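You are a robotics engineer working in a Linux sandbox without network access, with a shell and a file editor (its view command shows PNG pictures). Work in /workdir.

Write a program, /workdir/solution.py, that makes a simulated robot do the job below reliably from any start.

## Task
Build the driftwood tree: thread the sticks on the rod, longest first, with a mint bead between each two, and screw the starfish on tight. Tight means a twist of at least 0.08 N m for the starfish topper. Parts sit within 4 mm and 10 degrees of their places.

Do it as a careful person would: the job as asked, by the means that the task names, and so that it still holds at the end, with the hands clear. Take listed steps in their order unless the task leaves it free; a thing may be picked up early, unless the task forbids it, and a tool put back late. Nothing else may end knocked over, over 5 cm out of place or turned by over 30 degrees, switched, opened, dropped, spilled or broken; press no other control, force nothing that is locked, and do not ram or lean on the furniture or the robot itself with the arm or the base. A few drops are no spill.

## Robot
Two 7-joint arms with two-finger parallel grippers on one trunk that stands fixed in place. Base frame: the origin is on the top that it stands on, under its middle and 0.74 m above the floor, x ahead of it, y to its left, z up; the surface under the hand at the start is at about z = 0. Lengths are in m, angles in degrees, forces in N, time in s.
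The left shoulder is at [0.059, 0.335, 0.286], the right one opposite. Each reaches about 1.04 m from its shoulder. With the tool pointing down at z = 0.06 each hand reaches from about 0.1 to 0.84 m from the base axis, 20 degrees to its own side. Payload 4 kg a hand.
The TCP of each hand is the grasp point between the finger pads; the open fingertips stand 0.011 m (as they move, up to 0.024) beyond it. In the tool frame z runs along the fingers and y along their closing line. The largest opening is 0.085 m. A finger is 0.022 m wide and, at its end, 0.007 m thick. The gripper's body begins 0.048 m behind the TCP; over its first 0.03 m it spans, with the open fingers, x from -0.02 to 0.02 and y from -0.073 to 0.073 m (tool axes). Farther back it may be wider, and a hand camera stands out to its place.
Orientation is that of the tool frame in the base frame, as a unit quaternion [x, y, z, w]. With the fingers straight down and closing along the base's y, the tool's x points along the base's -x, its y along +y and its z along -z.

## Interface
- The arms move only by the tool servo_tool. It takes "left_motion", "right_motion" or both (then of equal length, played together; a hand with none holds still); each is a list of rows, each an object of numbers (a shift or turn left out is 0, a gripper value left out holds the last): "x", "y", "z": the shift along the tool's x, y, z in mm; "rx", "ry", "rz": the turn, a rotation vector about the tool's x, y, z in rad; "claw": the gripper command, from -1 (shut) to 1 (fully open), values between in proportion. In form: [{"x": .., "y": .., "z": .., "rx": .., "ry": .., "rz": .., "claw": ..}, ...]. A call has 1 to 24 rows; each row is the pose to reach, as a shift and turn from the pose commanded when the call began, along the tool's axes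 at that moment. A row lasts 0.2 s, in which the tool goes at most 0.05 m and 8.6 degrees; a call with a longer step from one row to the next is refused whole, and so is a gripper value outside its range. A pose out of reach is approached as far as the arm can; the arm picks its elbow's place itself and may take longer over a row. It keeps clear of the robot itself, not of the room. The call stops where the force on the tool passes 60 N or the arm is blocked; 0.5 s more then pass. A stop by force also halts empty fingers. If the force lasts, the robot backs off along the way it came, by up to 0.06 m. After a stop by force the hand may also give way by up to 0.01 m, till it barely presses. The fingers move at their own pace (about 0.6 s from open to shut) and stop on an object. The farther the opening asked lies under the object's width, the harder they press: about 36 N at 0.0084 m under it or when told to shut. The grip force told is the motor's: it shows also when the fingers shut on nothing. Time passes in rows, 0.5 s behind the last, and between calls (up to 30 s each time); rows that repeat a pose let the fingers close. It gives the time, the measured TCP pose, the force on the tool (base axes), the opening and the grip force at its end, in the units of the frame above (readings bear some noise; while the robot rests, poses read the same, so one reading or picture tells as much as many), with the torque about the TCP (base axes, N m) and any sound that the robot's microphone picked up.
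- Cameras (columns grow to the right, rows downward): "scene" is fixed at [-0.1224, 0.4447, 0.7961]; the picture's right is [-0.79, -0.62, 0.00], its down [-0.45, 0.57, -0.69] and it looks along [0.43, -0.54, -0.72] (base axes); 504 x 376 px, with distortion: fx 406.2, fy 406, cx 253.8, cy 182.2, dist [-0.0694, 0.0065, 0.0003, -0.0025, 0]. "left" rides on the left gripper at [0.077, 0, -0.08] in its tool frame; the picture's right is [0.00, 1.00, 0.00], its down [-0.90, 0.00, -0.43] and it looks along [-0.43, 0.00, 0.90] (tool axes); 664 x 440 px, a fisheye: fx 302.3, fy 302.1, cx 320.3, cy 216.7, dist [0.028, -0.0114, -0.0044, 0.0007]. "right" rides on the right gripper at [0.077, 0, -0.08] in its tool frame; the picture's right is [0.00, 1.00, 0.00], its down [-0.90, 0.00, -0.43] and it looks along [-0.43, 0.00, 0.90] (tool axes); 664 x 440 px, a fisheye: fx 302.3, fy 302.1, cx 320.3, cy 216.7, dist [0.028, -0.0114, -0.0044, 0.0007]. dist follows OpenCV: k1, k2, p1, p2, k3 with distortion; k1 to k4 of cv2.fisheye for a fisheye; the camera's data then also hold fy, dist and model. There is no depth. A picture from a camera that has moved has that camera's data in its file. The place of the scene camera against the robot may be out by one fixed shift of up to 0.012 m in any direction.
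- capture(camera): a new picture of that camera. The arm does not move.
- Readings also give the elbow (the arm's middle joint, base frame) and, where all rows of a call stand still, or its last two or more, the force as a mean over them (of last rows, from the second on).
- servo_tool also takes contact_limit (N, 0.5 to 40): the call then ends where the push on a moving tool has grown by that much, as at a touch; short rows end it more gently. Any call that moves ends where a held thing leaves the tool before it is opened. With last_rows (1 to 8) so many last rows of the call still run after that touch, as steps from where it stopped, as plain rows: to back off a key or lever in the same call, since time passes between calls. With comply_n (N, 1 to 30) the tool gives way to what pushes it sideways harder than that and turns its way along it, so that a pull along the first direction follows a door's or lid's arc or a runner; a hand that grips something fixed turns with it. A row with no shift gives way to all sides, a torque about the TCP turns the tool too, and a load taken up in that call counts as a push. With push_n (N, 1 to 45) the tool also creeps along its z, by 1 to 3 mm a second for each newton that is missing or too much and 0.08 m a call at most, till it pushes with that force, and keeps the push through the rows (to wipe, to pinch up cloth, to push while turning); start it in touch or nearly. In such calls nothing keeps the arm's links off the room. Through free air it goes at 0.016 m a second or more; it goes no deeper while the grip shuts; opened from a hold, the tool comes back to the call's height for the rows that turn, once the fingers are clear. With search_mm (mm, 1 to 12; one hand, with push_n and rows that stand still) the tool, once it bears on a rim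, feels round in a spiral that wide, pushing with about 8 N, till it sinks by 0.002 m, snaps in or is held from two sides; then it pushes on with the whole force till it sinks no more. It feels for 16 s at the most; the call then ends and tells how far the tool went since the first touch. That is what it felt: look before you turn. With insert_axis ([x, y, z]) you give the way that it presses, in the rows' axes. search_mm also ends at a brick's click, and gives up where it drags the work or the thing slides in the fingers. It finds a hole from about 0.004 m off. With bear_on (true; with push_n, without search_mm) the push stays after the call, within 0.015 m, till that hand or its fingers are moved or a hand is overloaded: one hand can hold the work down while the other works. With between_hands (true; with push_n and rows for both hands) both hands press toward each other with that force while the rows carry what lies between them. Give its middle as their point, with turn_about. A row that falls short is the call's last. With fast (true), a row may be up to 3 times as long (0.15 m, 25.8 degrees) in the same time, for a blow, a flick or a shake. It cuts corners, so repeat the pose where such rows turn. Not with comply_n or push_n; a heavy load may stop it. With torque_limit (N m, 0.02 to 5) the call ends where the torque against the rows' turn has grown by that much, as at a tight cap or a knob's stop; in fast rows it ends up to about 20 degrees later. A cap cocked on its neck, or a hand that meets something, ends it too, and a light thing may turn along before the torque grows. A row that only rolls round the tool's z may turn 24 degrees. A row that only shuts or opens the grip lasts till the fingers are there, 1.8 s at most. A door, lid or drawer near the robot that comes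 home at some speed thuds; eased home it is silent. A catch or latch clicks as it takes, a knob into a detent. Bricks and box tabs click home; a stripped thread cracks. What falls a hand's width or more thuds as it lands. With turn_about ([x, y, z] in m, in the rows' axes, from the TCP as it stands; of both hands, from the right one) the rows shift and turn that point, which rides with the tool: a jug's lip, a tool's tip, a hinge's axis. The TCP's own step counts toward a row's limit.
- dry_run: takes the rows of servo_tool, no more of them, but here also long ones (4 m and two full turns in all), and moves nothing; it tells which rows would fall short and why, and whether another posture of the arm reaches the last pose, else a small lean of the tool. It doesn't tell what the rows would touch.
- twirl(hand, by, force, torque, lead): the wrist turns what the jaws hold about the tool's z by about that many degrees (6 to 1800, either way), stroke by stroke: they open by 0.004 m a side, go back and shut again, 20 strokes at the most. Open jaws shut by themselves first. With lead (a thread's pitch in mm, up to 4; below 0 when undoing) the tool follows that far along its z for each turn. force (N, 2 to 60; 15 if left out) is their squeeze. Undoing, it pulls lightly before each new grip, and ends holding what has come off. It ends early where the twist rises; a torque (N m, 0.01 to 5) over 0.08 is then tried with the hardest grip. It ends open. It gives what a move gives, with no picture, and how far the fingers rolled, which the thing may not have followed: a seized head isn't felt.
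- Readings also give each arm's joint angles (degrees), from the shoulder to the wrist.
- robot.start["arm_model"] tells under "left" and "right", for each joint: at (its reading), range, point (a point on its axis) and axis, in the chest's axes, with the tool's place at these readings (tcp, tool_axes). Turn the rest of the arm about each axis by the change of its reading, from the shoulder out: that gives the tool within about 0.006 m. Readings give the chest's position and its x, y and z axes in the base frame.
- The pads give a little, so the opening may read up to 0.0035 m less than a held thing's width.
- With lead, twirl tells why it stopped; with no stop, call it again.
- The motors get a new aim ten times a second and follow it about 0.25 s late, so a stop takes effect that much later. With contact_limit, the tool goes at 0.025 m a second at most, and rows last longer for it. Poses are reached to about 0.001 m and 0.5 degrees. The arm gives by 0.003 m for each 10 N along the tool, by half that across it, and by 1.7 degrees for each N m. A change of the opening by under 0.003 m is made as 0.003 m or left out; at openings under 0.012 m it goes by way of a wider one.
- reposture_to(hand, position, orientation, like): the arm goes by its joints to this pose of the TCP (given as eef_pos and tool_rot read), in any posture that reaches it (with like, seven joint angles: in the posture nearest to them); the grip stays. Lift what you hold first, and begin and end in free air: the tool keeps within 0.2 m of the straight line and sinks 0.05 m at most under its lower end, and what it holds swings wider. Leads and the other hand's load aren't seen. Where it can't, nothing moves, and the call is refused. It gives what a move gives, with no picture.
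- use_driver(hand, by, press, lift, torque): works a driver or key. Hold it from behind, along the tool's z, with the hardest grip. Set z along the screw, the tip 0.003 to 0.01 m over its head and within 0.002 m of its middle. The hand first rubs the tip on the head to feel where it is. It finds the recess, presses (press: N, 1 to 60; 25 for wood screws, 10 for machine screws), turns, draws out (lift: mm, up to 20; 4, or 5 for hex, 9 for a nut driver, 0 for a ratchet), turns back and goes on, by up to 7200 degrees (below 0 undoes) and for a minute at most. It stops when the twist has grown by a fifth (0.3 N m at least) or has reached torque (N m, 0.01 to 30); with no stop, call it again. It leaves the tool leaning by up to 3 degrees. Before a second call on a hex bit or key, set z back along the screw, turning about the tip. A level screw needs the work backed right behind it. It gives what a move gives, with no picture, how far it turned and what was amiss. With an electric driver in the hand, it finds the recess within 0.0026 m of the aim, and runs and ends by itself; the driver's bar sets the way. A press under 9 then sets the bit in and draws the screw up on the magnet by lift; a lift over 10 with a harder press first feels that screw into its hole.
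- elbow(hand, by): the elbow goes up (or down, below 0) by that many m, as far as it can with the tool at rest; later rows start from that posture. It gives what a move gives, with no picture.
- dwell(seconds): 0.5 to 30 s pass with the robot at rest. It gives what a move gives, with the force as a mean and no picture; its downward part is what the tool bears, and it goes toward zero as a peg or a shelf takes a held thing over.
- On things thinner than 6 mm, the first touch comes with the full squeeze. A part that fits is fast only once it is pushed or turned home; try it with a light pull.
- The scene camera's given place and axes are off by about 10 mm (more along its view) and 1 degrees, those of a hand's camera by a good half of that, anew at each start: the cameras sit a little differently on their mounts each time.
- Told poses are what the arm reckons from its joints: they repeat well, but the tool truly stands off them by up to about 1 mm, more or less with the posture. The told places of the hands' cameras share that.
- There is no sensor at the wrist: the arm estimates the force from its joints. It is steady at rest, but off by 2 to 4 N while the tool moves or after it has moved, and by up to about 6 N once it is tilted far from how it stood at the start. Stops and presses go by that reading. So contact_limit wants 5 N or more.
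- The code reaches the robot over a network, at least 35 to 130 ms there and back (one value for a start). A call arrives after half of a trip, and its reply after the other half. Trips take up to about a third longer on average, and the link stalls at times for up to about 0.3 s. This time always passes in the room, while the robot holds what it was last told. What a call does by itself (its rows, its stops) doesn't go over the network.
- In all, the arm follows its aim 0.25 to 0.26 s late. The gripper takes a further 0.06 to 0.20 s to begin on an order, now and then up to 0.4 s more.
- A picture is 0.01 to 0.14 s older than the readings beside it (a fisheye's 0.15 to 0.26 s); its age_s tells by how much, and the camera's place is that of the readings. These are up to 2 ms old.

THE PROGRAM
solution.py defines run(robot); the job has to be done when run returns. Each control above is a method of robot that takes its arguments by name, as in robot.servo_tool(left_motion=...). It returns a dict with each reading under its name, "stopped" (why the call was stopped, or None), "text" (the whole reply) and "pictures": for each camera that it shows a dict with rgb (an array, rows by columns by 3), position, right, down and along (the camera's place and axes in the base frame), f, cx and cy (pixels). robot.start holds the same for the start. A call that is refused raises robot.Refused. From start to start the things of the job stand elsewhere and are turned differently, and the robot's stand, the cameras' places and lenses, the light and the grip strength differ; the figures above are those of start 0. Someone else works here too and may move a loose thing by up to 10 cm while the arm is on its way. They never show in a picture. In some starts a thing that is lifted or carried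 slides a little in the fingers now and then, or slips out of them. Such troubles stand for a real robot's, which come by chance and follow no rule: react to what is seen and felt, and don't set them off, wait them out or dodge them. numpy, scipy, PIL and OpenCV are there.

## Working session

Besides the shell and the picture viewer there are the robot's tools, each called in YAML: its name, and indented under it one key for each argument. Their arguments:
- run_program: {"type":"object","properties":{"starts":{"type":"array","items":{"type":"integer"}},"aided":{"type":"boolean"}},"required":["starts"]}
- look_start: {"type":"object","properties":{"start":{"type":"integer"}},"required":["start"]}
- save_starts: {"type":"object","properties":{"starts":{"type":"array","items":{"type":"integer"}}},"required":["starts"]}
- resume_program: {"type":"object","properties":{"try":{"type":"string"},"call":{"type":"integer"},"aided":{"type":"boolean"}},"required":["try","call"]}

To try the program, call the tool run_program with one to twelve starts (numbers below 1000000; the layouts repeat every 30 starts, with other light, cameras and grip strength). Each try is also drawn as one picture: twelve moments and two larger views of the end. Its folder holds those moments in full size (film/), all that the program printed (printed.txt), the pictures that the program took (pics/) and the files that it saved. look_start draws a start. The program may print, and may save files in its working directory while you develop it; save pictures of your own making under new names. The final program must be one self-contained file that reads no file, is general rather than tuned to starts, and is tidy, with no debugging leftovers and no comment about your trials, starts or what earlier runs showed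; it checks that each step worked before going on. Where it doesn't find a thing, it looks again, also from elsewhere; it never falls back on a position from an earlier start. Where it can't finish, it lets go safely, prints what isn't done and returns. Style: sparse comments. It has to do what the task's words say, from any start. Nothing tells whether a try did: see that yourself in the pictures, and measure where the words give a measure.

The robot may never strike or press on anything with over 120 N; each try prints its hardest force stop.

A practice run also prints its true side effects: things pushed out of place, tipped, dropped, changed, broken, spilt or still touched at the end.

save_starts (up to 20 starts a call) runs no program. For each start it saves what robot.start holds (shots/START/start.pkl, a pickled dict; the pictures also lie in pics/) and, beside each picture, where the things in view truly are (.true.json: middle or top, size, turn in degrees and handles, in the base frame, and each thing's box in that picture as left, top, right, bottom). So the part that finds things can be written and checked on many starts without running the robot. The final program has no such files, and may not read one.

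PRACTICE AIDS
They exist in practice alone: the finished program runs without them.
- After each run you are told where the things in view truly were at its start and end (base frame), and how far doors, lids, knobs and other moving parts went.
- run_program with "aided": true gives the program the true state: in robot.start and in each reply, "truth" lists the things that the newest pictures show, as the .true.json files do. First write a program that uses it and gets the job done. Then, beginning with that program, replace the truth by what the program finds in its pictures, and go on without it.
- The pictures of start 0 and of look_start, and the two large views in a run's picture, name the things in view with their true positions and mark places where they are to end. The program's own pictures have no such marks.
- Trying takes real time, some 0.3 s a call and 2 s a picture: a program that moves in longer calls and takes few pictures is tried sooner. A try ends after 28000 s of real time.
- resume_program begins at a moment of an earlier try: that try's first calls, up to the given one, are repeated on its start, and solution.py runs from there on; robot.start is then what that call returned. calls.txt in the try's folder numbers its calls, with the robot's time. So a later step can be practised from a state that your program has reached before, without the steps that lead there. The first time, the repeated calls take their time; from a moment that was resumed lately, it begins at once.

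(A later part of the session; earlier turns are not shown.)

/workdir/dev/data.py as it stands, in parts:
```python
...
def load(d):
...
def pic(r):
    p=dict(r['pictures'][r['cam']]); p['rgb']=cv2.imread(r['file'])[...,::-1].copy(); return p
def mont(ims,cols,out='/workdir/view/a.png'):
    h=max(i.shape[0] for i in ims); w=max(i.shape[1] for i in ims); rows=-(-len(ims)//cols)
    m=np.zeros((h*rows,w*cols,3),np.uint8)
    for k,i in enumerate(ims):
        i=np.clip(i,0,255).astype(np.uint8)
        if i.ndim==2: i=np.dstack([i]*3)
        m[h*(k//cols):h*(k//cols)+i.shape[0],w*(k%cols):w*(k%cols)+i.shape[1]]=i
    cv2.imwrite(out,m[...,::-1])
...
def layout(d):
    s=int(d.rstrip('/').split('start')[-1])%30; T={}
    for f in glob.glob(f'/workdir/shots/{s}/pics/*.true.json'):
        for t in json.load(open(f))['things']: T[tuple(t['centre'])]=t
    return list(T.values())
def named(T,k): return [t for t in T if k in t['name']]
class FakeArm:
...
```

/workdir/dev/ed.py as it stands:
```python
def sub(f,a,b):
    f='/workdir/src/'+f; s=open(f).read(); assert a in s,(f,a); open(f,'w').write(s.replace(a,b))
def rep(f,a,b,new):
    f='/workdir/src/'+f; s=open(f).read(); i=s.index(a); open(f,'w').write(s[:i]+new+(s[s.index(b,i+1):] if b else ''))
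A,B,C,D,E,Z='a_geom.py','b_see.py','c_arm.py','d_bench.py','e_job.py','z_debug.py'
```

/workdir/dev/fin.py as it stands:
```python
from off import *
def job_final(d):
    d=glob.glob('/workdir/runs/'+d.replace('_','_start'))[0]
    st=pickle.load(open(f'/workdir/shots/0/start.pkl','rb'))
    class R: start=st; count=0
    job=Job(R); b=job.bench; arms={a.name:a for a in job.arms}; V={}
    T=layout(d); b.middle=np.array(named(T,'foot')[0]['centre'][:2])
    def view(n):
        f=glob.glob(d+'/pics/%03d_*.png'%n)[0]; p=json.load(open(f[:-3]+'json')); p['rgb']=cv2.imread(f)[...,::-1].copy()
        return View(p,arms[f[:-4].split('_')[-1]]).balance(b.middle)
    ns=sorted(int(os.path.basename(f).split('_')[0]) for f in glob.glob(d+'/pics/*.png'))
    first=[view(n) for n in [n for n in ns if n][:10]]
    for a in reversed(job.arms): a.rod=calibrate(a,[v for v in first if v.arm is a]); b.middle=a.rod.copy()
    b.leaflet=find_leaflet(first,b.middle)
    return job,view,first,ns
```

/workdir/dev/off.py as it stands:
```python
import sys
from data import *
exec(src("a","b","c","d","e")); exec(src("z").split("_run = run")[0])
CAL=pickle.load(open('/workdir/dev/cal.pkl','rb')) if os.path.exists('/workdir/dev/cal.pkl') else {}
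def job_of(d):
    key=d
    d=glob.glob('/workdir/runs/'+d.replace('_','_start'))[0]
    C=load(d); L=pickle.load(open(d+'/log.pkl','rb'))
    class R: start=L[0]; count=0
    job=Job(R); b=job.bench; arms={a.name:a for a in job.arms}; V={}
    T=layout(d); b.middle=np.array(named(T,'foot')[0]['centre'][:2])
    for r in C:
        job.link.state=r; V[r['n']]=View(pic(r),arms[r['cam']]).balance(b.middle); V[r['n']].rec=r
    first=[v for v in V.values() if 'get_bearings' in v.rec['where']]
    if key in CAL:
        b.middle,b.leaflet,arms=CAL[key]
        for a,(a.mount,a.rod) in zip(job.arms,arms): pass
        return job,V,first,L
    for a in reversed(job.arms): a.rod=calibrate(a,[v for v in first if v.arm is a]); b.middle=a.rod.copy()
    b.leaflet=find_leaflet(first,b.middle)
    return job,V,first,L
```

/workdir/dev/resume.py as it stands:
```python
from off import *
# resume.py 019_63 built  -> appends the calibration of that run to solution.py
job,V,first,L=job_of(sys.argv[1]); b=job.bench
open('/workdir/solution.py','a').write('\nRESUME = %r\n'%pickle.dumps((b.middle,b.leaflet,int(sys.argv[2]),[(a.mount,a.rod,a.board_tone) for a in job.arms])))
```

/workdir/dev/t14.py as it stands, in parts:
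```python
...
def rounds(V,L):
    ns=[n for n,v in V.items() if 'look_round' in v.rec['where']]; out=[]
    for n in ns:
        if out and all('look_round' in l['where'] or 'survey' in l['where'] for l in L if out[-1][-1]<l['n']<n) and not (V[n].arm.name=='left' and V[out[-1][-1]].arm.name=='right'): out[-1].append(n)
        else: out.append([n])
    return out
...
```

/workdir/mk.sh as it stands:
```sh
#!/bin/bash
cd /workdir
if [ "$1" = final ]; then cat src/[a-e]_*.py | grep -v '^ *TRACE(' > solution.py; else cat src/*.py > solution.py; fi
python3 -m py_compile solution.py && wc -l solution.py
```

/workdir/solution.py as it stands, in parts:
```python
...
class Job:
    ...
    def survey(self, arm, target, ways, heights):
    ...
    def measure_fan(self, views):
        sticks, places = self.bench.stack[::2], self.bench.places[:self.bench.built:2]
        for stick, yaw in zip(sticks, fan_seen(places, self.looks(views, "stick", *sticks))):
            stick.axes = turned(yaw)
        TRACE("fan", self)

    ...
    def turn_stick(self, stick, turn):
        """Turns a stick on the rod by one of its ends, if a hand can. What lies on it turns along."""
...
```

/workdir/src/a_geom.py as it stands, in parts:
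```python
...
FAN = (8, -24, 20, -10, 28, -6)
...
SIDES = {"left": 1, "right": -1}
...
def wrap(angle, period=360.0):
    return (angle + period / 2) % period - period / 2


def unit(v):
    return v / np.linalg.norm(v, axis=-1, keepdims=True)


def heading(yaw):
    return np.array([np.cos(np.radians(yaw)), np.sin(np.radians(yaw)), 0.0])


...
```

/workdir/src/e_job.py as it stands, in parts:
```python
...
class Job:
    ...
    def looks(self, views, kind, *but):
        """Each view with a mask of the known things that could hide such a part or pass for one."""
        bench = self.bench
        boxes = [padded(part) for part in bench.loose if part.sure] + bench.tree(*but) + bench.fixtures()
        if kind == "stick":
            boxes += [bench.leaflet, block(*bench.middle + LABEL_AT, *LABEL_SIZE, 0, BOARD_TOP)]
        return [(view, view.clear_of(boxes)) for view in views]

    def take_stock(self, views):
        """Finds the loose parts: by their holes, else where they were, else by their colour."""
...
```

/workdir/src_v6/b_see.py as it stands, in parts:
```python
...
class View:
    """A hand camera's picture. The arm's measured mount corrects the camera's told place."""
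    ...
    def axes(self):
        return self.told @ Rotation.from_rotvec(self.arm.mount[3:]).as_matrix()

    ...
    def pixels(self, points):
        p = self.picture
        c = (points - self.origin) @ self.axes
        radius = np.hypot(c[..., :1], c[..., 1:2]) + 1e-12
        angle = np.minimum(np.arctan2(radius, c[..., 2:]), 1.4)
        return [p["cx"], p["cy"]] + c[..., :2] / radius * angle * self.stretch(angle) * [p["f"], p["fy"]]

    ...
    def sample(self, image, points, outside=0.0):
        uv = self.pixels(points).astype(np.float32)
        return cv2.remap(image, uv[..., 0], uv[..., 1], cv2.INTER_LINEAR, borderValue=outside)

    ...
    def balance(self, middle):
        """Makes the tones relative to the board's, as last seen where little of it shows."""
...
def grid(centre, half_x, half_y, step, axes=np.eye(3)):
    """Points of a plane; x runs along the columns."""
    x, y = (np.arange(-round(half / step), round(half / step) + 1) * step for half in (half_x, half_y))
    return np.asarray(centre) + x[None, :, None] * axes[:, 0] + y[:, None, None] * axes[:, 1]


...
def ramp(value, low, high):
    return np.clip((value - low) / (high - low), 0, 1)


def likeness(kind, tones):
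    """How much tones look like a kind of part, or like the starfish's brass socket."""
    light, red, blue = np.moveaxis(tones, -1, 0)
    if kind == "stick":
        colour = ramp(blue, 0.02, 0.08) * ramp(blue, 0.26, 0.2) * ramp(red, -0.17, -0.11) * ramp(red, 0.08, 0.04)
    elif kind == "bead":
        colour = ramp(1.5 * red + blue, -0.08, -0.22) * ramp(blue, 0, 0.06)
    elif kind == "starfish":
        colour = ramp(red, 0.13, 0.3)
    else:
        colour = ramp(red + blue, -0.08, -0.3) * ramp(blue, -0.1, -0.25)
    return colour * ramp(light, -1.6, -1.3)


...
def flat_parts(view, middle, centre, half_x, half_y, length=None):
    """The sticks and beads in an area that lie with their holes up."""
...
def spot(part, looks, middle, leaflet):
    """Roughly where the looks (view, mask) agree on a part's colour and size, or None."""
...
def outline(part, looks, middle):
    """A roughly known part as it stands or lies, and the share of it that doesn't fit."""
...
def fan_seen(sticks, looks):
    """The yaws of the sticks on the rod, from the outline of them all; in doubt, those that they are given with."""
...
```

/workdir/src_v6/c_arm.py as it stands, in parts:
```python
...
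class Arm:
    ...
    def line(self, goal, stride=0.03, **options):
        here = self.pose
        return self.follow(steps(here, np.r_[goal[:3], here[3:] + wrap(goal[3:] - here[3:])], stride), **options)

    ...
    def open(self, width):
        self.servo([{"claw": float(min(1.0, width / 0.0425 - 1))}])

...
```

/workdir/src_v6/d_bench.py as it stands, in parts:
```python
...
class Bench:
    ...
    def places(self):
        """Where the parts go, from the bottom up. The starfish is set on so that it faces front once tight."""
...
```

```bash
cd /workdir; for s in 198 200 228 230; do echo == $s; grep -E "TROUBLE|RESCUE|STANDING|drop failed" runs/039_start$s/out.txt | cut -c1-110; done
```

```text
== 198
  #67 RESCUE starfish 0.054 right [176. -35.  10.] 0.035 tilt (12, 93)
  #142 RESCUE starfish 0.054 right [91. 50. 10.] 0.035 tilt (0, 0)
STANDING 0
  #269 RESCUE starfish 0.054 left [-174.   -0.    0.] 0.054 tilt (12, 93)
  #340 RESCUE starfish 0.054 right [92. 45.  9.] 0.035 tilt (0, 0)
  #350 TROUBLE the fingers missed the starfish
  #406 RESCUE starfish 0.054 right [-39.  -0.  -7.] 0.035 tilt (12, 93)
  #468 RESCUE starfish 0.054 right [92. 45.  9.] 0.035 tilt (0, 0)
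STANDING 1
  #588 RESCUE starfish 0.054 left [147.  10. -10.] 0.035 tilt (12, 93)
  #661 RESCUE starfish 0.054 right [-180.   45.    8.] 0.035 tilt (0, 0)
STANDING 2
  #785 RESCUE starfish 0.054 right [-104.    5.    7.] 0.035 tilt (-12, 93)
  #860 RESCUE starfish 0.054 right [107.  45. -10.] 0.035 tilt (0, 0)
STANDING 3
== 200
  #72 RESCUE starfish 0.054 right [ -2.  34. -13.] 0.035 tilt (12, 93)
  #141 RESCUE starfish 0.054 right [120.  45.   9.] 0.035 tilt (0, 0)
STANDING 0
  #261 RESCUE stick 0.065 left [107.  -0.   0.] 0.025 tilt (0, 0)
  #337 RESCUE starfish 0.054 left [-129.   -0.    2.] 0.054 tilt (-12, 93)
  #401 RESCUE starfish 0.054 right [118.  45.  -8.] 0.035 tilt (0, 0)
STANDING 1
  #513 RESCUE starfish 0.054 right [-167.  -39.   12.] 0.035 tilt (0, 0)
  #536 TROUBLE the fingers missed the starfish
  #565 TROUBLE the next starfish is not in view
  #587 TROUBLE the next starfish is not in view
  #609 TROUBLE the next starfish is not in view
  #636 TROUBLE the next starfish is not in view
  #691 RESCUE starfish 0.054 left [67. -0.  3.] 0.054 tilt (-12, 93)
  #759 RESCUE starfish 0.054 right [103.  45.  -9.] 0.035 tilt (0, 0)
STANDING 2
  #880 RESCUE starfish 0.054 left [-77.  45.  -8.] 0.035 tilt (0, 0)
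STANDING 3
== 228
  #68 RESCUE starfish 0.054 right [176. -35.  11.] 0.035 tilt (12, 93)
  #143 RESCUE starfish 0.054 right [93. 45.  9.] 0.035 tilt (0, 0)
STANDING 0
  #260 RESCUE starfish 0.054 right [-29.  35.   7.] 0.035 tilt (0, 0)
STANDING 1
  #390 RESCUE starfish 0.054 right [114.  -0.  -2.] 0.054 tilt (12, 93)
  #461 RESCUE starfish 0.054 right [91. 45. 10.] 0.035 tilt (0, 0)
STANDING 2
STANDING 3
== 230
  #72 RESCUE starfish 0.054 right [ -2.  34. -14.] 0.035 tilt (12, 93)
  #140 RESCUE starfish 0.054 right [121.  45.   9.] 0.035 tilt (0, 0)
STANDING 0
  #257 RESCUE starfish 0.054 left [-152.    5.    8.] 0.035 tilt (-12, 93)
  #322 RESCUE starfish 0.054 right [106.  45. -10.] 0.035 tilt (0, 0)
STANDING 1
  #409 RESCUE starfish 0.054 right [-105.   10.    0.] 0.016 tilt (0, 0)
STANDING 2
  #520 RESCUE starfish 0.054 right [-45.  -0.  -8.] 0.035 tilt (-12, 93)
  #590 RESCUE starfish 0.054 left [-120.   45.  -10.] 0.035 tilt (0, 0)
STANDING 3
```

```bash
cd /workdir; awk '/STANDING 1/,/#691 RESCUE/' runs/039_start200/out.txt | cut -c1-230; cd dev; python3 lg.py ../runs/039_start200 530 660 star | grep -E "captu|shut" | cut -c1-200
```

```text
STANDING 1
  #454 misfit 0.05 [ 0.4 -0.7  0. ]
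  #454 found: true-est [-1.1 -0.7  0. ] yaw 1 tilt 0
  #459 shut 0.0159 [0.  0.4 0.1]
  #460 held: true-est [-0.7 -1.  -0.1] yaw 2 tilt 0
  fit starfish [394.  168.2  29.4] [-146.  -39.   56.] False misfit 0.56
  #494 stock bea22(41,-183) bea22(41,-239) bea22(96,-208) bea22(41,-295) bea22(96,-268) sta54(76,136,T64) sti65(0,-118) sti90(-18,-234) sti115(-101,189) sti140(89,205) sti165(-78,-214) sti190(-24,215)
  fit starfish [378.5 157.6  19.1] [-122.  -13.   96.] False misfit 0.22
  #513 inspected: true-est [-0.7 -0.2  0.9] yaw 0 tilt 91
  #513 RESCUE starfish 0.054 right [-167.  -39.   12.] 0.035 tilt (0, 0)
  #530 misfit 0.73 [ 0.1 -0.2  0. ]
  #530 found: true-est [-1.4 -0.4  0.9] yaw 0 tilt 91
  #534 shut 0.006 [-0.   0.1  0.8]
  #536 TROUBLE the fingers missed the starfish
Starting this step again, because the fingers missed the starfish.
  #565 stock bea22(40,-183) bea22(41,-240) bea22(96,-210) bea22(41,-295) bea22(96,-270) sti65(0,-118) sti90(-19,-233) sti115(-101,190) sti140(91,205) sti165(-79,-213) sti190(-24,215)
  #565 TROUBLE the next starfish is not in view
Starting this step again, because the next starfish is not in view.
  #587 stock bea22(40,-183) bea22(96,-209) bea22(41,-240) bea22(95,-268) bea22(41,-294) sti65(0,-118) sti90(-18,-234) sti115(-102,190) sti140(91,205) sti165(-78,-214) sti190(-25,215)
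  #587 TROUBLE the next starfish is not in view
Starting this step again, because the next starfish is not in view.
  #609 stock bea22(41,-183) bea22(41,-240) bea22(96,-208) bea22(41,-295) bea22(96,-270) sti65(0,-118) sti90(-18,-234) sti115(-102,189) sti140(91,205) sti165(-79,-213) sti190(-25,215)
  #609 TROUBLE the next starfish is not in view
Starting this step again, because the next starfish is not in view.
  #636 stock bea22(40,-183) bea22(41,-240) bea22(96,-210) bea22(40,-294) bea22(96,-270) sti65(0,-118) sti90(-18,-234) sti115(-102,189) sti140(91,204) sti165(-79,-214) sti190(-24,215)
  #636 TROUBLE the next starfish is not in view
Starting this step again, because the next starfish is not in view.
  fit starfish [385.9 151.8  10.4] [167. -47. 130.] False misfit 0.55
  #664 stock bea22(40,-183) bea22(41,-239) bea22(95,-209) bea22(41,-295) bea22(96,-270) sta54(68,120,T115) sti65(0,-118) sti90(-18,-234) sti115(-101,190) sti140(91,205) sti165(-78,-214) sti190(-24,215)
  fit starfish [385.4 154.6  19.3] [-166.  -14.   95.] False misfit 0.26
  #691 inspected: true-est [0.4 0.6 0.7] yaw 0 tilt 91
  #691 RESCUE starfish 0.054 left [67. -0.  3.] 0.054 tilt (-12, 93)
530 captu shift/pick/find_again T[0.379, 0.157, 0.02] -122.0 91
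534 servo shift/pick/shut r t946.3 n2 [346.6 160.6  38.4] [-167  -40   12] w6.0 F[2.3, -2.0, 2.0]  T[0.386, 0.154, 0.02] -166.0 91
546 captu insist/look_round/survey T[0.386, 0.154, 0.02] -166.0 91
549 captu insist/look_round/survey T[0.386, 0.154, 0.02] -166.0 91
553 captu insist/look_round/survey T[0.386, 0.154, 0.02] -166.0 91
557 captu insist/look_round/survey T[0.386, 0.154, 0.02] -166.0 91
560 captu insist/look_round/survey T[0.386, 0.154, 0.02] -166.0 91
565 captu insist/look_round/survey T[0.386, 0.154, 0.02] -166.0 91
569 captu insist/look_round/survey T[0.386, 0.154, 0.02] -166.0 91
572 captu insist/look_round/survey T[0.386, 0.154, 0.02] -166.0 91
575 captu insist/look_round/survey T[0.386, 0.154, 0.02] -166.0 91
580 captu insist/look_round/survey T[0.386, 0.154, 0.02] -166.0 91
584 captu insist/look_round/survey T[0.386, 0.154, 0.02] -166.0 91
587 captu insist/look_round/survey T[0.386, 0.154, 0.02] -166.0 91
593 captu insist/look_round/survey T[0.386, 0.154, 0.02] -166.0 91
596 captu insist/look_round/survey T[0.386, 0.154, 0.02] -166.0 91
599 captu insist/look_round/survey T[0.386, 0.154, 0.02] -166.0 91
603 captu insist/look_round/survey T[0.386, 0.154, 0.02] -166.0 91
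606 captu insist/look_round/survey T[0.386, 0.154, 0.02] -166.0 91
609 captu insist/look_round/survey T[0.386, 0.154, 0.02] -166.0 91
615 captu insist/look_round/survey T[0.386, 0.154, 0.02] -166.0 91
618 captu insist/look_round/survey T[0.386, 0.154, 0.02] -166.0 91
621 captu insist/look_round/survey T[0.386, 0.154, 0.02] -166.0 91
627 captu insist/look_round/survey T[0.386, 0.154, 0.02] -166.0 91
631 captu insist/look_round/survey T[0.386, 0.154, 0.02] -166.0 91
636 captu insist/look_round/survey T[0.386, 0.154, 0.02] -166.0 91
640 captu insist/look_round/survey T[0.386, 0.154, 0.02] -166.0 91
644 captu insist/look_round/survey T[0.386, 0.154, 0.02] -166.0 91
648 captu insist/look_round/survey T[0.386, 0.154, 0.02] -166.0 91
657 captu insist/look_round/survey T[0.386, 0.154, 0.02] -166.0 91
660 captu insist/look_round/survey T[0.386, 0.154, 0.02] -166.0 91
```

```bash
cd /workdir/dev; cat > t27.py <<'E'
from off import *
job,V,first,L=job_of('039_200'); b=job.bench
c=np.array([.386,.154,.02]); ims=[];ims2=[]
for n in (530,546,549,553,557,560,565,640):
    v=V[n]; u,w=v.pixels(c).astype(int); 
    if not(40<u<624 and 40<w<400): print(n,'out',u,w); continue
    sl=np.s_[w-40:w+40,u-40:u+40]
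    ims.append(cv2.resize(v.picture['rgb'][sl],None,fx=2.5,fy=2.5)); ims2.append(cv2.resize(255*(likeness('starfish',v.tones)*v.unhidden)[sl],None,fx=2.5,fy=2.5))
    print(n,v.arm.name,v.picture['rgb'][w,u],v.tones[w,u],v.picture['rgb'][w+30,u+30],v.tones[w+30,u+30])
mont(ims+ims2,len(ims))
E
timeout 300 python3 t27.py
```

```text
530 right [236 206 146] [ 0.09  0.04 -0.03] [198 166 116] [-0.1   0.03 -0.01]
546 left [255 204 152] [-0.04  0.15 -0.  ] [255 240 183] [ 0.05 -0.01  0.03]
549 left [248 170 113] [-0.14  0.22 -0.07] [255 230 172] [0.1  0.04 0.02]
553 left [247 173 118] [-0.06  0.21 -0.04] [246 221 163] [ 0.09 -0.05  0.03]
557 out 389 -3
560 out 262 39
565 out 259 27
640 left [247 174 114] [-0.12  0.23 -0.09] [252 231 175] [0.1  0.02 0.03]
```

View /workdir/view/a.png

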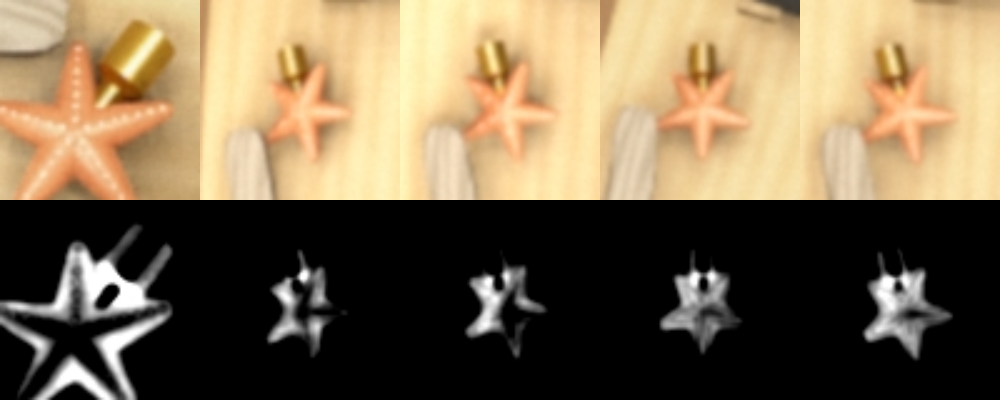

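```bash
cd /workdir/dev; cat > t28.py <<'E'
from off import *
import re
S={'star':[],'table':[],'board':[]}; per=[]
for d in sorted(glob.glob('/workdir/runs/0[23]*')):
    if not os.path.exists(d+'/log.pkl') or d.split('/')[-1][:3] in('038','035','037'): continue
    try: C=load(d)
    except Exception: continue
    mid=np.array(named(layout(d),'foot')[0]['centre'][:2]); arms={n:FakeArm(n) for n in SIDES}; mine={k:[] for k in S}
    for r in [r for r in C if 'survey' in r['where'] or 'circle_rod' in r['where']][::3][:14]:
        v=View(pic(r),arms[r['cam']]).balance(mid)
        def add(k,P):
            ok=(v.sample(v.unhidden,P)>.99)&(unit(v.origin-P)[...,2]>.6); mine[k].append(v.sample(v.tones,P)[ok])
        for y in (-.40,.40): add('table',grid([mid[0],mid[1]+y,0],.12,.04,.01))
        add('table',grid([mid[0]+.145,mid[1],0],.004,.3,.004)[::3])
        add('board',grid([mid[0]-.09,mid[1],.012],.01,.07,.004))
        for t in r.get('truth',[]):
            if 'star' in t['name'] and t['tilt']>80: add('star',grid(np.array(t['centre'])+[0,0,.004],.003,.003,.001))
    for k in S:
        if mine[k]: S[k].append(np.concatenate(mine[k]))
    T=S['table'][-1]; per.append((d[-12:],np.round(np.percentile(T[:,0],(50,95)),2),np.round(np.percentile(T[:,1],(50,95)),2)))
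S={k:np.concatenate(v) for k,v in S.items()}; pickle.dump(S,open('/tmp/S.pkl','wb'))
for p in sorted(per,key=lambda p:-p[1][1])[:6]+sorted(per,key=lambda p:-p[2][1])[:4]: print(p)
img=np.zeros((600,900,3))
for i,k in enumerate(S):
    H=np.histogram2d(-S[k][:,1],S[k][:,0],bins=(150,225),range=((-.55,.2),(-1.4,.4)))[0]; img[...,i]=cv2.resize(255*(H/H.max())**.3,(900,600),interpolation=0)
img=img.astype(np.uint8)
for r in (0,.13,.3): cv2.line(img,(0,int((.55-r)*800)),(900,int((.55-r)*800)),(255,255,255),1)
for l in (0,-.25,-.5): cv2.line(img,(int((l+1.4)*500),0),(int((l+1.4)*500),600),(255,255,255),1)
mont([img],1)
E
timeout 550 python3 t28.py
```

```text
('/022_start82', array([-0.18,  0.15]), array([0.07, 0.12]))
('026_start101', array([-0.27,  0.1 ]), array([0.08, 0.12]))
('029_start103', array([-0.2 ,  0.09]), array([0.08, 0.13]))
('028_start101', array([-0.24,  0.05]), array([0.08, 0.12]))
('039_start230', array([-0.29,  0.05]), array([0.09, 0.13]))
('/024_start88', array([-0.29,  0.04]), array([0.1 , 0.13]))
('/021_start80', array([-0.26, -0.07]), array([0.12, 0.16]))
('/025_start96', array([-0.27, -0.05]), array([0.1 , 0.14]))
('029_start111', array([-0.28,  0.03]), array([0.09, 0.14]))
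('031_start128', array([-0.31, -0.06]), array([0.09, 0.14]))
```

View /workdir/view/a.png

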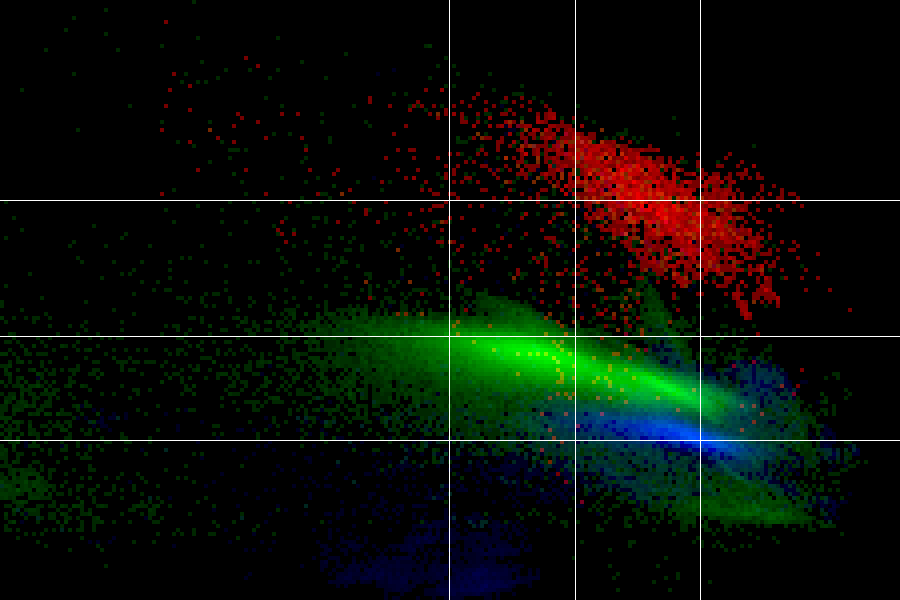

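```bash
cd /workdir/dev; cat t14.py | head -20; cat cache.py; cat > t29.py <<'E'
from off import *
import io,contextlib
from t14 import rounds
import off
old=likeness
def new(kind,tones):
    if kind!='starfish': return old(kind,tones)
    light,red,blue=np.moveaxis(tones,-1,0)
    return ramp(red+0.2*np.clip(light,-0.3,0),0.08,0.22)*ramp(light,-1.6,-1.3)
for run in sys.argv[1:]:
    job,V,first,L=job_of(run); b=job.bench; goal=b.places[-1]
    groups=[first]+[[V[n] for n in ns] for ns in rounds(V,L)][:9]
    for views in groups:
        T=[t for v in views for t in v.rec.get('truth',[]) if 'star' in t['name']]
        if not T or T[0]['centre'][2]>.1: continue
        out=[]
        for f in (old,new):
            off.likeness=f; looks=job.looks(views,'starfish')
            p=spot(goal,looks,b.middle,b.leaflet)
            if not p: out.append('NONE'); continue
            with contextlib.redirect_stdout(io.StringIO()): p,m=outline(p,looks,b.middle)
            out.append('%s %.1f %.2f'%('SU'[not p.sure],np.linalg.norm(p.centre-T[0]['centre'])*1000,m))
        print(run,views[0].rec['n'],T[0]['tilt'],' | '.join(out),flush=True)
E
(timeout 570 python3 t29.py 039_200 034_132 > /tmp/a.txt 2>&1 & timeout 570 python3 t29.py 039_230 037_143 033_135 031_128 > /tmp/b.txt 2>&1; wait); cat /tmp/a.txt /tmp/b.txt
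```

```text
from off import *
# replay the stock-taking of a run and compare with the truth
def rounds(V,L):
    ns=[n for n,v in V.items() if 'look_round' in v.rec['where']]; out=[]
    for n in ns:
        if out and all('look_round' in l['where'] or 'survey' in l['where'] for l in L if out[-1][-1]<l['n']<n) and not (V[n].arm.name=='left' and V[out[-1][-1]].arm.name=='right'): out[-1].append(n)
        else: out.append([n])
    return out
if __name__=='__main__':
  import io,contextlib
  for d in sys.argv[1:]:
    job,V,first,L=job_of(d); b=job.bench
    foot=np.array([t for l in L for t in l.get('truth',[]) if 'foot' in t['name']][0]['centre'])
    for ns in [[v.rec['n'] for v in first]]+rounds(V,L):
        T={tuple(t['centre']):t for n in ns for t in V[n].rec['truth'] if any(k in t['name'] for k in ('stick','bead','star'))}.values()
        on=[t for t in T if np.linalg.norm((t['centre']-foot)[:2])<0.005]; b.stack=b.places[:len(on)]
        with contextlib.redirect_stdout(io.StringIO()): job.take_stock([V[n] for n in ns])
        s=[]
        for t in T:
            if t in on: continue
from off import *
C={}
if os.path.exists('cal.pkl'): C=pickle.load(open('cal.pkl','rb'))
for d in sys.argv[1:]:
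    job,V,first,L=job_of(d); b=job.bench
    C[d]=(b.middle,b.leaflet,[(a.mount,a.rod) for a in job.arms])
pickle.dump(C,open('cal.pkl','wb'))
039_200 5 53 U 3.4 0.28 | U 2.2 0.22
039_200 99 91 U 2.3 0.18 | U 2.2 0.11
039_200 170 0 S 2.2 0.27 | S 2.2 0.14
039_200 211 91 U 1.6 0.45 | U 1.6 0.21
039_200 286 91 U 3.3 0.59 | U 1.4 0.27
039_200 355 91 U 3.7 0.34 | U 2.3 0.14
039_200 432 0 S 0.9 0.21 | S 1.0 0.08
039_200 470 91 U 7.8 0.60 | U 1.3 0.27
039_200 546 91 NONE | U 1.4 0.40
039_200 569 91 NONE | U 1.3 0.35
034_132 4 0 S 0.9 0.09 | S 0.8 0.05
034_132 52 0 S 0.5 0.11 | S 0.5 0.05
034_132 99 0 S 0.5 0.10 | S 0.3 0.05
039_230 5 53 U 1.3 0.25 | U 2.0 0.23
039_230 100 91 U 2.3 0.12 | U 1.6 0.11
039_230 166 0 S 0.4 0.08 | S 0.6 0.05
039_230 203 90 U 0.6 0.15 | U 0.9 0.11
039_230 275 91 U 2.1 0.09 | U 1.4 0.07
039_230 350 0 S 1.6 0.08 | S 1.7 0.06
039_230 392 0 S 1.4 0.07 | S 1.5 0.05
039_230 431 0 S 1.4 0.06 | S 1.5 0.05
039_230 477 91 U 1.8 0.11 | U 1.5 0.10
039_230 546 91 U 2.9 0.12 | U 1.9 0.10
037_143 5 0 S 0.6 0.19 | S 0.6 0.08
037_143 227 0 S 0.6 0.11 | S 0.6 0.07
033_135 5 0 S 1.1 0.11 | S 1.1 0.11
033_135 128 0 S 0.9 0.15 | S 0.8 0.12
033_135 275 0 S 1.1 0.14 | S 1.1 0.13
031_128 5 0 S 0.8 0.10 | S 0.8 0.05
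031_128 110 0 S 0.7 0.11 | S 0.5 0.08
031_128 251 0 S 0.8 0.09 | S 0.7 0.07
031_128 288 0 S 0.8 0.09 | S 0.6 0.07
031_128 431 0 S 0.7 0.10 | S 0.5 0.07
031_128 474 0 S 0.8 0.09 | S 0.7 0.07
```

```bash
cd /workdir/dev; cat > /tmp/e.py <<'E'
from ed import *
sub(B,'colour = ramp(red, 0.13, 0.3)','colour = ramp(red + 0.2 * np.clip(light, -0.3, 0), 0.08, 0.22)')
E
PYTHONPATH=. python3 /tmp/e.py
cat > t30.py <<'E'
from off import *
per=[]
for d in sorted(glob.glob('/workdir/runs/0[23]*')):
    if not os.path.exists(d+'/log.pkl') or d.split('/')[-1][:3] in('038','035'): continue
    try: C=load(d)
    except Exception: continue
    mid=np.array(named(layout(d),'foot')[0]['centre'][:2]); arms={n:FakeArm(n) for n in SIDES}; B=[];S=[]
    for r in [r for r in C if 'survey' in r['where']][:6]:
        v=View(pic(r),arms[r['cam']]).balance(mid)
        for p in flat_parts(v,mid,mid,.12,.33):
            if p.kind=='bead':
                P=np.array([[p.top+.0078*heading(a) for a in range(0,360,20)]]); B.append(likeness('bead',v.sample(v.tones,P)).mean())
            elif p.sure: S.append(likeness('stick',v.sample(v.tones,grid(p.top,p.size[0]/2-.008,.007,.002,p.axes))).mean())
    if B and S: per.append((d[-12:],round(np.mean(B),2),round(np.mean(S),2)))
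print(len(per)); print(sorted(per,key=lambda p:p[1])[:5]); print(sorted(per,key=lambda p:p[2])[:5])
E
timeout 550 python3 t30.py
```

```text
44
[('/022_start88', np.float32(0.96), np.float32(0.96)), ('/025_start88', np.float32(0.97), np.float32(0.95)), ('026_start102', np.float32(0.97), np.float32(0.95)), ('028_start101', np.float32(0.97), np.float32(0.98)), ('/023_start87', np.float32(0.98), np.float32(0.98))]
[('/023_start88', np.float32(0.98), np.float32(0.95)), ('/024_start88', np.float32(0.98), np.float32(0.95)), ('/025_start88', np.float32(0.97), np.float32(0.95)), ('026_start102', np.float32(0.97), np.float32(0.95)), ('029_start105', np.float32(0.99), np.float32(0.95))]
```

```bash
cd /workdir; grep -h " fan " runs/03*/out.txt | awk -F'fan' '{n=gsub(",",",",$2); if(n>=8) print $2}' | sort | uniq -c | sort -k1nr | head -30; python3 - <<'E'
import glob,json,os,numpy as np
for f in sorted(glob.glob('/workdir/runs/036_start143/pics/*.json'),key=lambda f:int(os.path.basename(f).split('_')[0]))[-20:]:
    j=json.load(open(f)); print(os.path.basename(f)[:-5],np.round(np.array(j['position'])*1000),end='; ')
E
```

```text
      5  [0, 0, 0, 0, 0] true [-1, -1, 0, -1, 0]
      1  [-68, -72, -70, -68, -66] true [-70, -72, -71, -71, -71]
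      1  [0, -2, 0, -2, 0, -2] true [-1, -2, -1, -1, 0, -2]
      1  [0, 0, 0, 0, -2] true [-1, -1, 0, -1, 0]
      1  [0, 0, 0, 0, -4] true [-1, -1, 0, -1, 0]
      1  [0, 0, 0, 2, -2] true [-1, -1, 0, -1, 0]
      1  [0, 8, 12, 6, 8, 8] true [-1, 10, 11, 12, 13, 11]
      1  [2, 0, -14, -12, -18, -14] true [1, -2, -15, -14, -16, -14]
      1  [2, 0, -2, 0, 0, -4] true [1, -1, -3, -2, -3, -2]
      1  [2, 0, 0, 0, -6, -14] true [0, -1, -1, -1, -4, -18]
      1  [2, 0, 0, 2, 0, 0] true [0, 0, -1, 0, -2, 1]
      1  [4, -2, -2, -24, -32, -28] true [3, -3, -4, -25, -29, -29]
      1  [4, -2, 0, 0, 0, -4] true [3, -2, -2, -2, -7, -7]
      1  [4, 2, 2, 2, 0] true [3, 1, 1, 1, 2]
297_left [324. 392. 148.]; 301_left [325. 391.  79.]; 325_right [ 440. -268.  147.]; 330_right [ 440. -270.   78.]; 346_right [239. -59. 171.]; 350_right [238. -60. 101.]; 367_right [ 390. -263.  171.]; 371_right [ 390. -263.  101.]; 380_left [255. 208. 420.]; 383_left [384. 256. 420.]; 387_left [279. 344. 420.]; 394_right [ 255. -172.  420.]; 397_right [ 385. -126.  418.]; 401_right [280. -35. 419.]; 408_right [ 412. -208.  170.]; 412_right [ 411. -208.  101.]; 429_right [305. 325. 170.]; 433_right [305. 326. 100.]; 445_right [424. 108. 196.]; 449_right [426. 106. 126.]; 
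```

```bash
cd /workdir/dev; cat > t31.py <<'E'
from fin import *
job,view,first,ns=job_final('036_143'); b=job.bench
job.take_stock(first); b.stack=b.places[:9]
vs=[view(n) for n in (380,383,387,394,397,401)]
b.loose=[p for p in b.loose if p.kind=='starfish']
y=fan_seen(b.stack[::2],job.looks(vs,'stick',*b.stack[::2])); print([round(wrap(a-90-f,180)) for a,f in zip(y,FAN)])
ims=[]
for v in vs:
    u,w=v.pixels(np.r_[b.middle,.13]).astype(int); im=cv2.copyMakeBorder(v.picture['rgb'],100,100,100,100,0)[w+20:w+180,u+20:u+180]; im=cv2.resize(im,None,fx=2.5,fy=2.5,interpolation=cv2.INTER_CUBIC)
    s=b.stack[-1]; e=v.pixels(np.array([s.top+k*s.axes[:,0]*s.size[0]/2 for k in (1,-1)])); e=((e-[u-80,w-80]+.5)*2.5).astype(int); cv2.line(im,tuple(map(int,e[0])),tuple(map(int,e[1])),(255,0,0),1); ims.append(im)
mont(ims,3)
E
timeout 300 python3 t31.py
```

```text
  fit starfish [390.9  37.5  44. ] [65.  0.  0.] True misfit 0.07
  #0 stock bea22(40,-184) bea22(95,-209) bea22(40,-239) bea22(95,-269) bea22(40,-294) sta54(123,-41) sti65(33,149) sti90(-19,-234) sti115(-84,199) sti140(89,204) sti165(-79,-214) sti190(-24,214)
[0, 0, 0, 0, -2]
```

View /workdir/view/a.png

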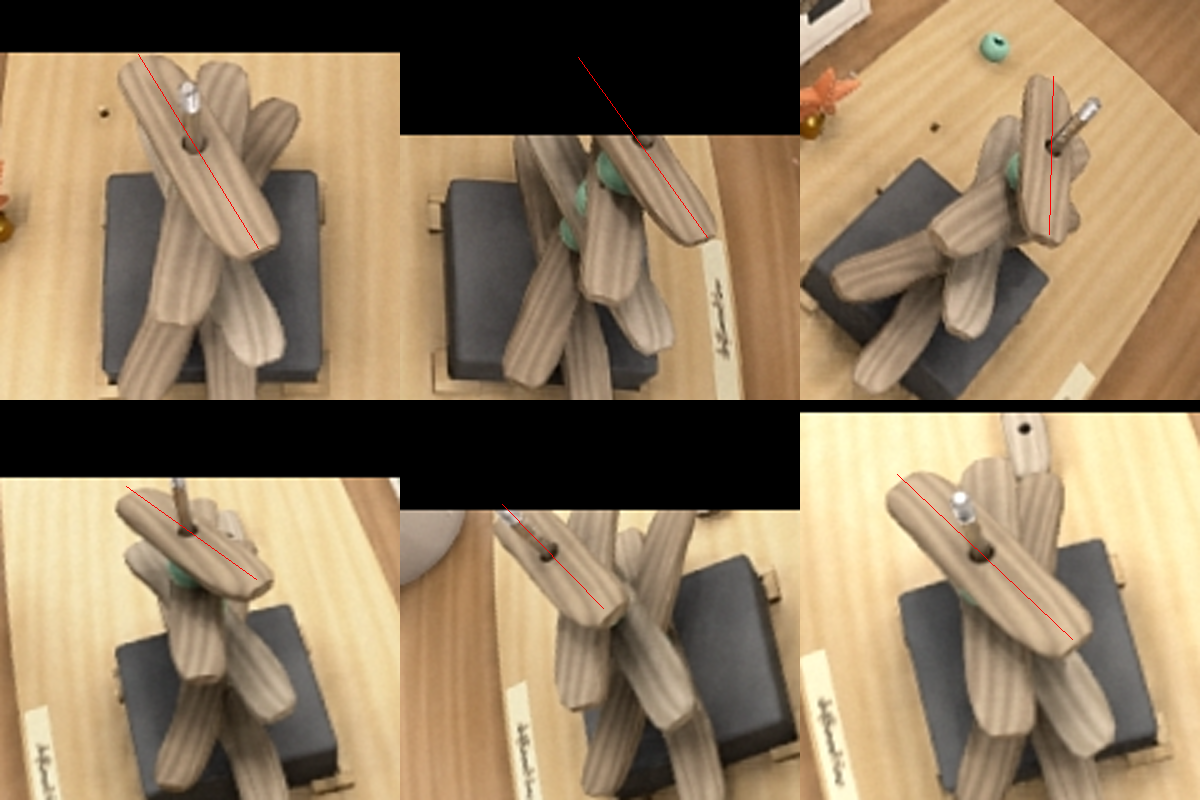

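```bash
cd /workdir; grep -n "PLAN 1[01]" runs/037_start143/out.txt runs/034_start140/out.txt; cat > dev/fans.txt <<'E'

def FAKE(job):
    def build():
        b = job.bench
        def views():
            for arm in job.arms:
                for h in ((0.15, 0.2), (0.24, 0.3)):
                    vs = job.survey(arm, b.stack[-1].centre, (0, 45, 135, 180, 225, 315), h)
                    print("VIEWS", arm.name, h, len(vs)); job.measure_fan(vs)
        views()
        for i, t in ((8, -9), (10, 18), (4, 9), (10, -20)):
            job.turn_stick(b.stack[i], t); views()
    job.build = build
E
./mk.sh; cat dev/fans.txt >> solution.py; cd dev; timeout 300 python3 resume.py 037_143 11
```

```text
runs/037_start143/out.txt:102:  #339 PLAN 10 stick right [-94.  12. -96.] 671.1
runs/037_start143/out.txt:109:  #357 PLAN 11 starfish right [-116.   -0.  163.] 702.5
runs/034_start140/out.txt:107:  #449 PLAN 10 stick right [-73.  12. -96.] 861.0
runs/034_start140/out.txt:118:  #466 PLAN 11 starfish left [151.  -0. 163.] 893.3
1755 solution.py
```

resume_program:
  try: "037_start143"
  call: 357
  aided: true

```text
start 143: the program ran to its end; ended at 1755 s after 700 calls; force stops 0; side effects: none; picture: runs/040_start143/film.png
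truly, at the start (base frame, m): driftwood stick middle [0.243, 0.295, 0.019], turned -88.0 degrees; mint barrel bead middle [0.308, -0.105, 0.02], turned -90.0 degrees; driftwood stick middle [0.187, -0.135, 0.019], turned -92.0 degrees; mint barrel bead middle [0.308, -0.16, 0.02], turned -90.0 degrees; driftwood stick middle [0.359, 0.285, 0.019], turned -93.0 degrees; mint barrel bead middle [0.308, -0.215, 0.02], turned -90.0 degrees; driftwood stick middle [0.183, 0.28, 0.019], turned -87.0 degrees; mint barrel bead middle [0.363, -0.13, 0.02], turned -90.0 degrees; driftwood stick middle [0.248, -0.155, 0.019], turned -86.0 degrees; mint barrel bead middle [0.363, -0.19, 0.02], turned -90.0 degrees; driftwood stick middle [0.301, 0.23, 0.019], turned -93.0 degrees; starfish topper middle [0.391, 0.038, 0.044], turned -116.0 degrees; driftwood tree leaflet middle [0.531, 0.11, 0.133], turned -91.0 degrees; slate tree foot middle [0.268, 0.08, 0.115], turned -90.0 degrees; driftwood project board middle [0.268, 0.08, 0.011], turned -90.0 degrees
truly, at the end (base frame, m): driftwood stick middle [0.267, 0.081, 0.059], turned -84.0 degrees; driftwood stick middle [0.266, 0.082, 0.087], turned -114.0 degrees; mint barrel bead middle [0.267, 0.081, 0.131], turned -81.0 degrees; driftwood stick middle [0.266, 0.081, 0.116], turned 124.0 degrees; mint barrel bead middle [0.267, 0.081, 0.188], turned -95.0 degrees; driftwood stick middle [0.268, 0.081, 0.145], turned -85.0 degrees; mint barrel bead middle [0.268, 0.081, 0.102], turned -88.0 degrees; driftwood stick middle [0.267, 0.081, 0.174], turned -64.0 degrees; mint barrel bead middle [0.267, 0.081, 0.159], turned -73.0 degrees; driftwood stick middle [0.267, 0.081, 0.203], turned -97.0 degrees; starfish topper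 middle [0.391, 0.038, 0.044], turned -116.0 degrees
Not done: the 140 mm stick is still turned by 16 degrees.
Not done: the 115 mm stick is still turned by 12 degrees.
```

```bash
cd /workdir; grep -E "VIEWS|fan|TURN|CRASH|Not done" runs/040_start143/out.txt | cut -c1-150
```

```text
  #27 fan [0, 0, 0, 0, -4, 0] true [-2, -1, -1, 0, -1, 0]
VIEWS left (0.15, 0.2) 6
  #66 fan [0, 0, 0, 0, -4, 2] true [-2, -1, -1, 0, -1, 0]
VIEWS left (0.24, 0.3) 6
  #97 fan [0, -2, 2, 0, -4, 2] true [-2, -1, -1, 0, -1, 0]
VIEWS right (0.15, 0.2) 6
  #134 fan [0, 0, 0, 0, -4, 0] true [-2, -1, -1, 0, -1, 0]
VIEWS right (0.24, 0.3) 6
  #156 fan [0, -2, 2, 0, -4, 2] true [-2, -1, -1, 0, -1, 0]
  #156 TURN left [287.  34. 191. 474.  15.   0.] -9
VIEWS left (0.15, 0.2) 6
  #201 fan [0, 0, 0, 0, -18, -16] true [-2, -1, -1, 0, -18, -17]
VIEWS left (0.24, 0.3) 6
  #232 fan [0, -2, 2, 0, -20, -14] true [-2, -1, -1, 0, -18, -17]
VIEWS right (0.15, 0.2) 6
  #267 fan [0, 0, 0, 0, -22, -18] true [-2, -1, -1, 0, -18, -17]
VIEWS right (0.24, 0.3) 6
  #290 fan [0, -2, 2, 0, -18, -14] true [-2, -1, -1, 0, -18, -17]
  #290 TURN left [276. 103. 220.  70.   0.   0.] 18
VIEWS left (0.15, 0.2) 6
  #336 fan [0, 0, 0, 0, -18, 6] true [-2, -1, -1, 0, -17, 4]
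VIEWS left (0.24, 0.3) 6
  #367 fan [0, -2, 2, 0, -20, 2] true [-2, -1, -1, 0, -17, 4]
VIEWS right (0.15, 0.2) 6
  #402 fan [0, 0, 0, 2, -22, 6] true [-2, -1, -1, 0, -17, 4]
VIEWS right (0.24, 0.3) 6
  #425 fan [0, 0, 2, 0, -18, 6] true [-2, -1, -1, 0, -17, 4]
  #425 TURN right [297.   7. 131. 472.  30.   0.] 9
VIEWS left (0.15, 0.2) 6
  #478 fan [0, 0, 16, 12, -4, 20] true [-2, 0, 14, 15, -2, 19]
VIEWS left (0.24, 0.3) 6
  #509 fan [0, 0, 16, 14, -4, 14] true [-2, 0, 14, 15, -2, 19]
VIEWS right (0.15, 0.2) 6
  #544 fan [0, 0, 16, 12, 0, 20] true [-2, 0, 14, 15, -2, 19]
VIEWS right (0.24, 0.3) 6
  #566 fan [0, 0, 16, 12, -2, 16] true [-2, 0, 14, 15, -2, 19]
  #566 TURN left [272.  54. 220. 460.   0.   0.] -20
VIEWS left (0.15, 0.2) 6
  #611 fan [0, 0, 16, 12, -4, 0] true [-2, 0, 14, 15, -2, -1]
VIEWS left (0.24, 0.3) 6
  #642 fan [-2, 0, 16, 12, -4, 0] true [-2, 0, 14, 15, -2, -1]
VIEWS right (0.15, 0.2) 6
  #676 fan [0, 0, 16, 12, -4, 0] true [-2, 0, 14, 15, -2, -1]
VIEWS right (0.24, 0.3) 6
  #698 fan [0, 0, 16, 12, -6, 0] true [-2, 0, 14, 15, -2, -1]
Not done: the 140 mm stick is still turned by 16 degrees.
Not done: the 115 mm stick is still turned by 12 degrees.
```

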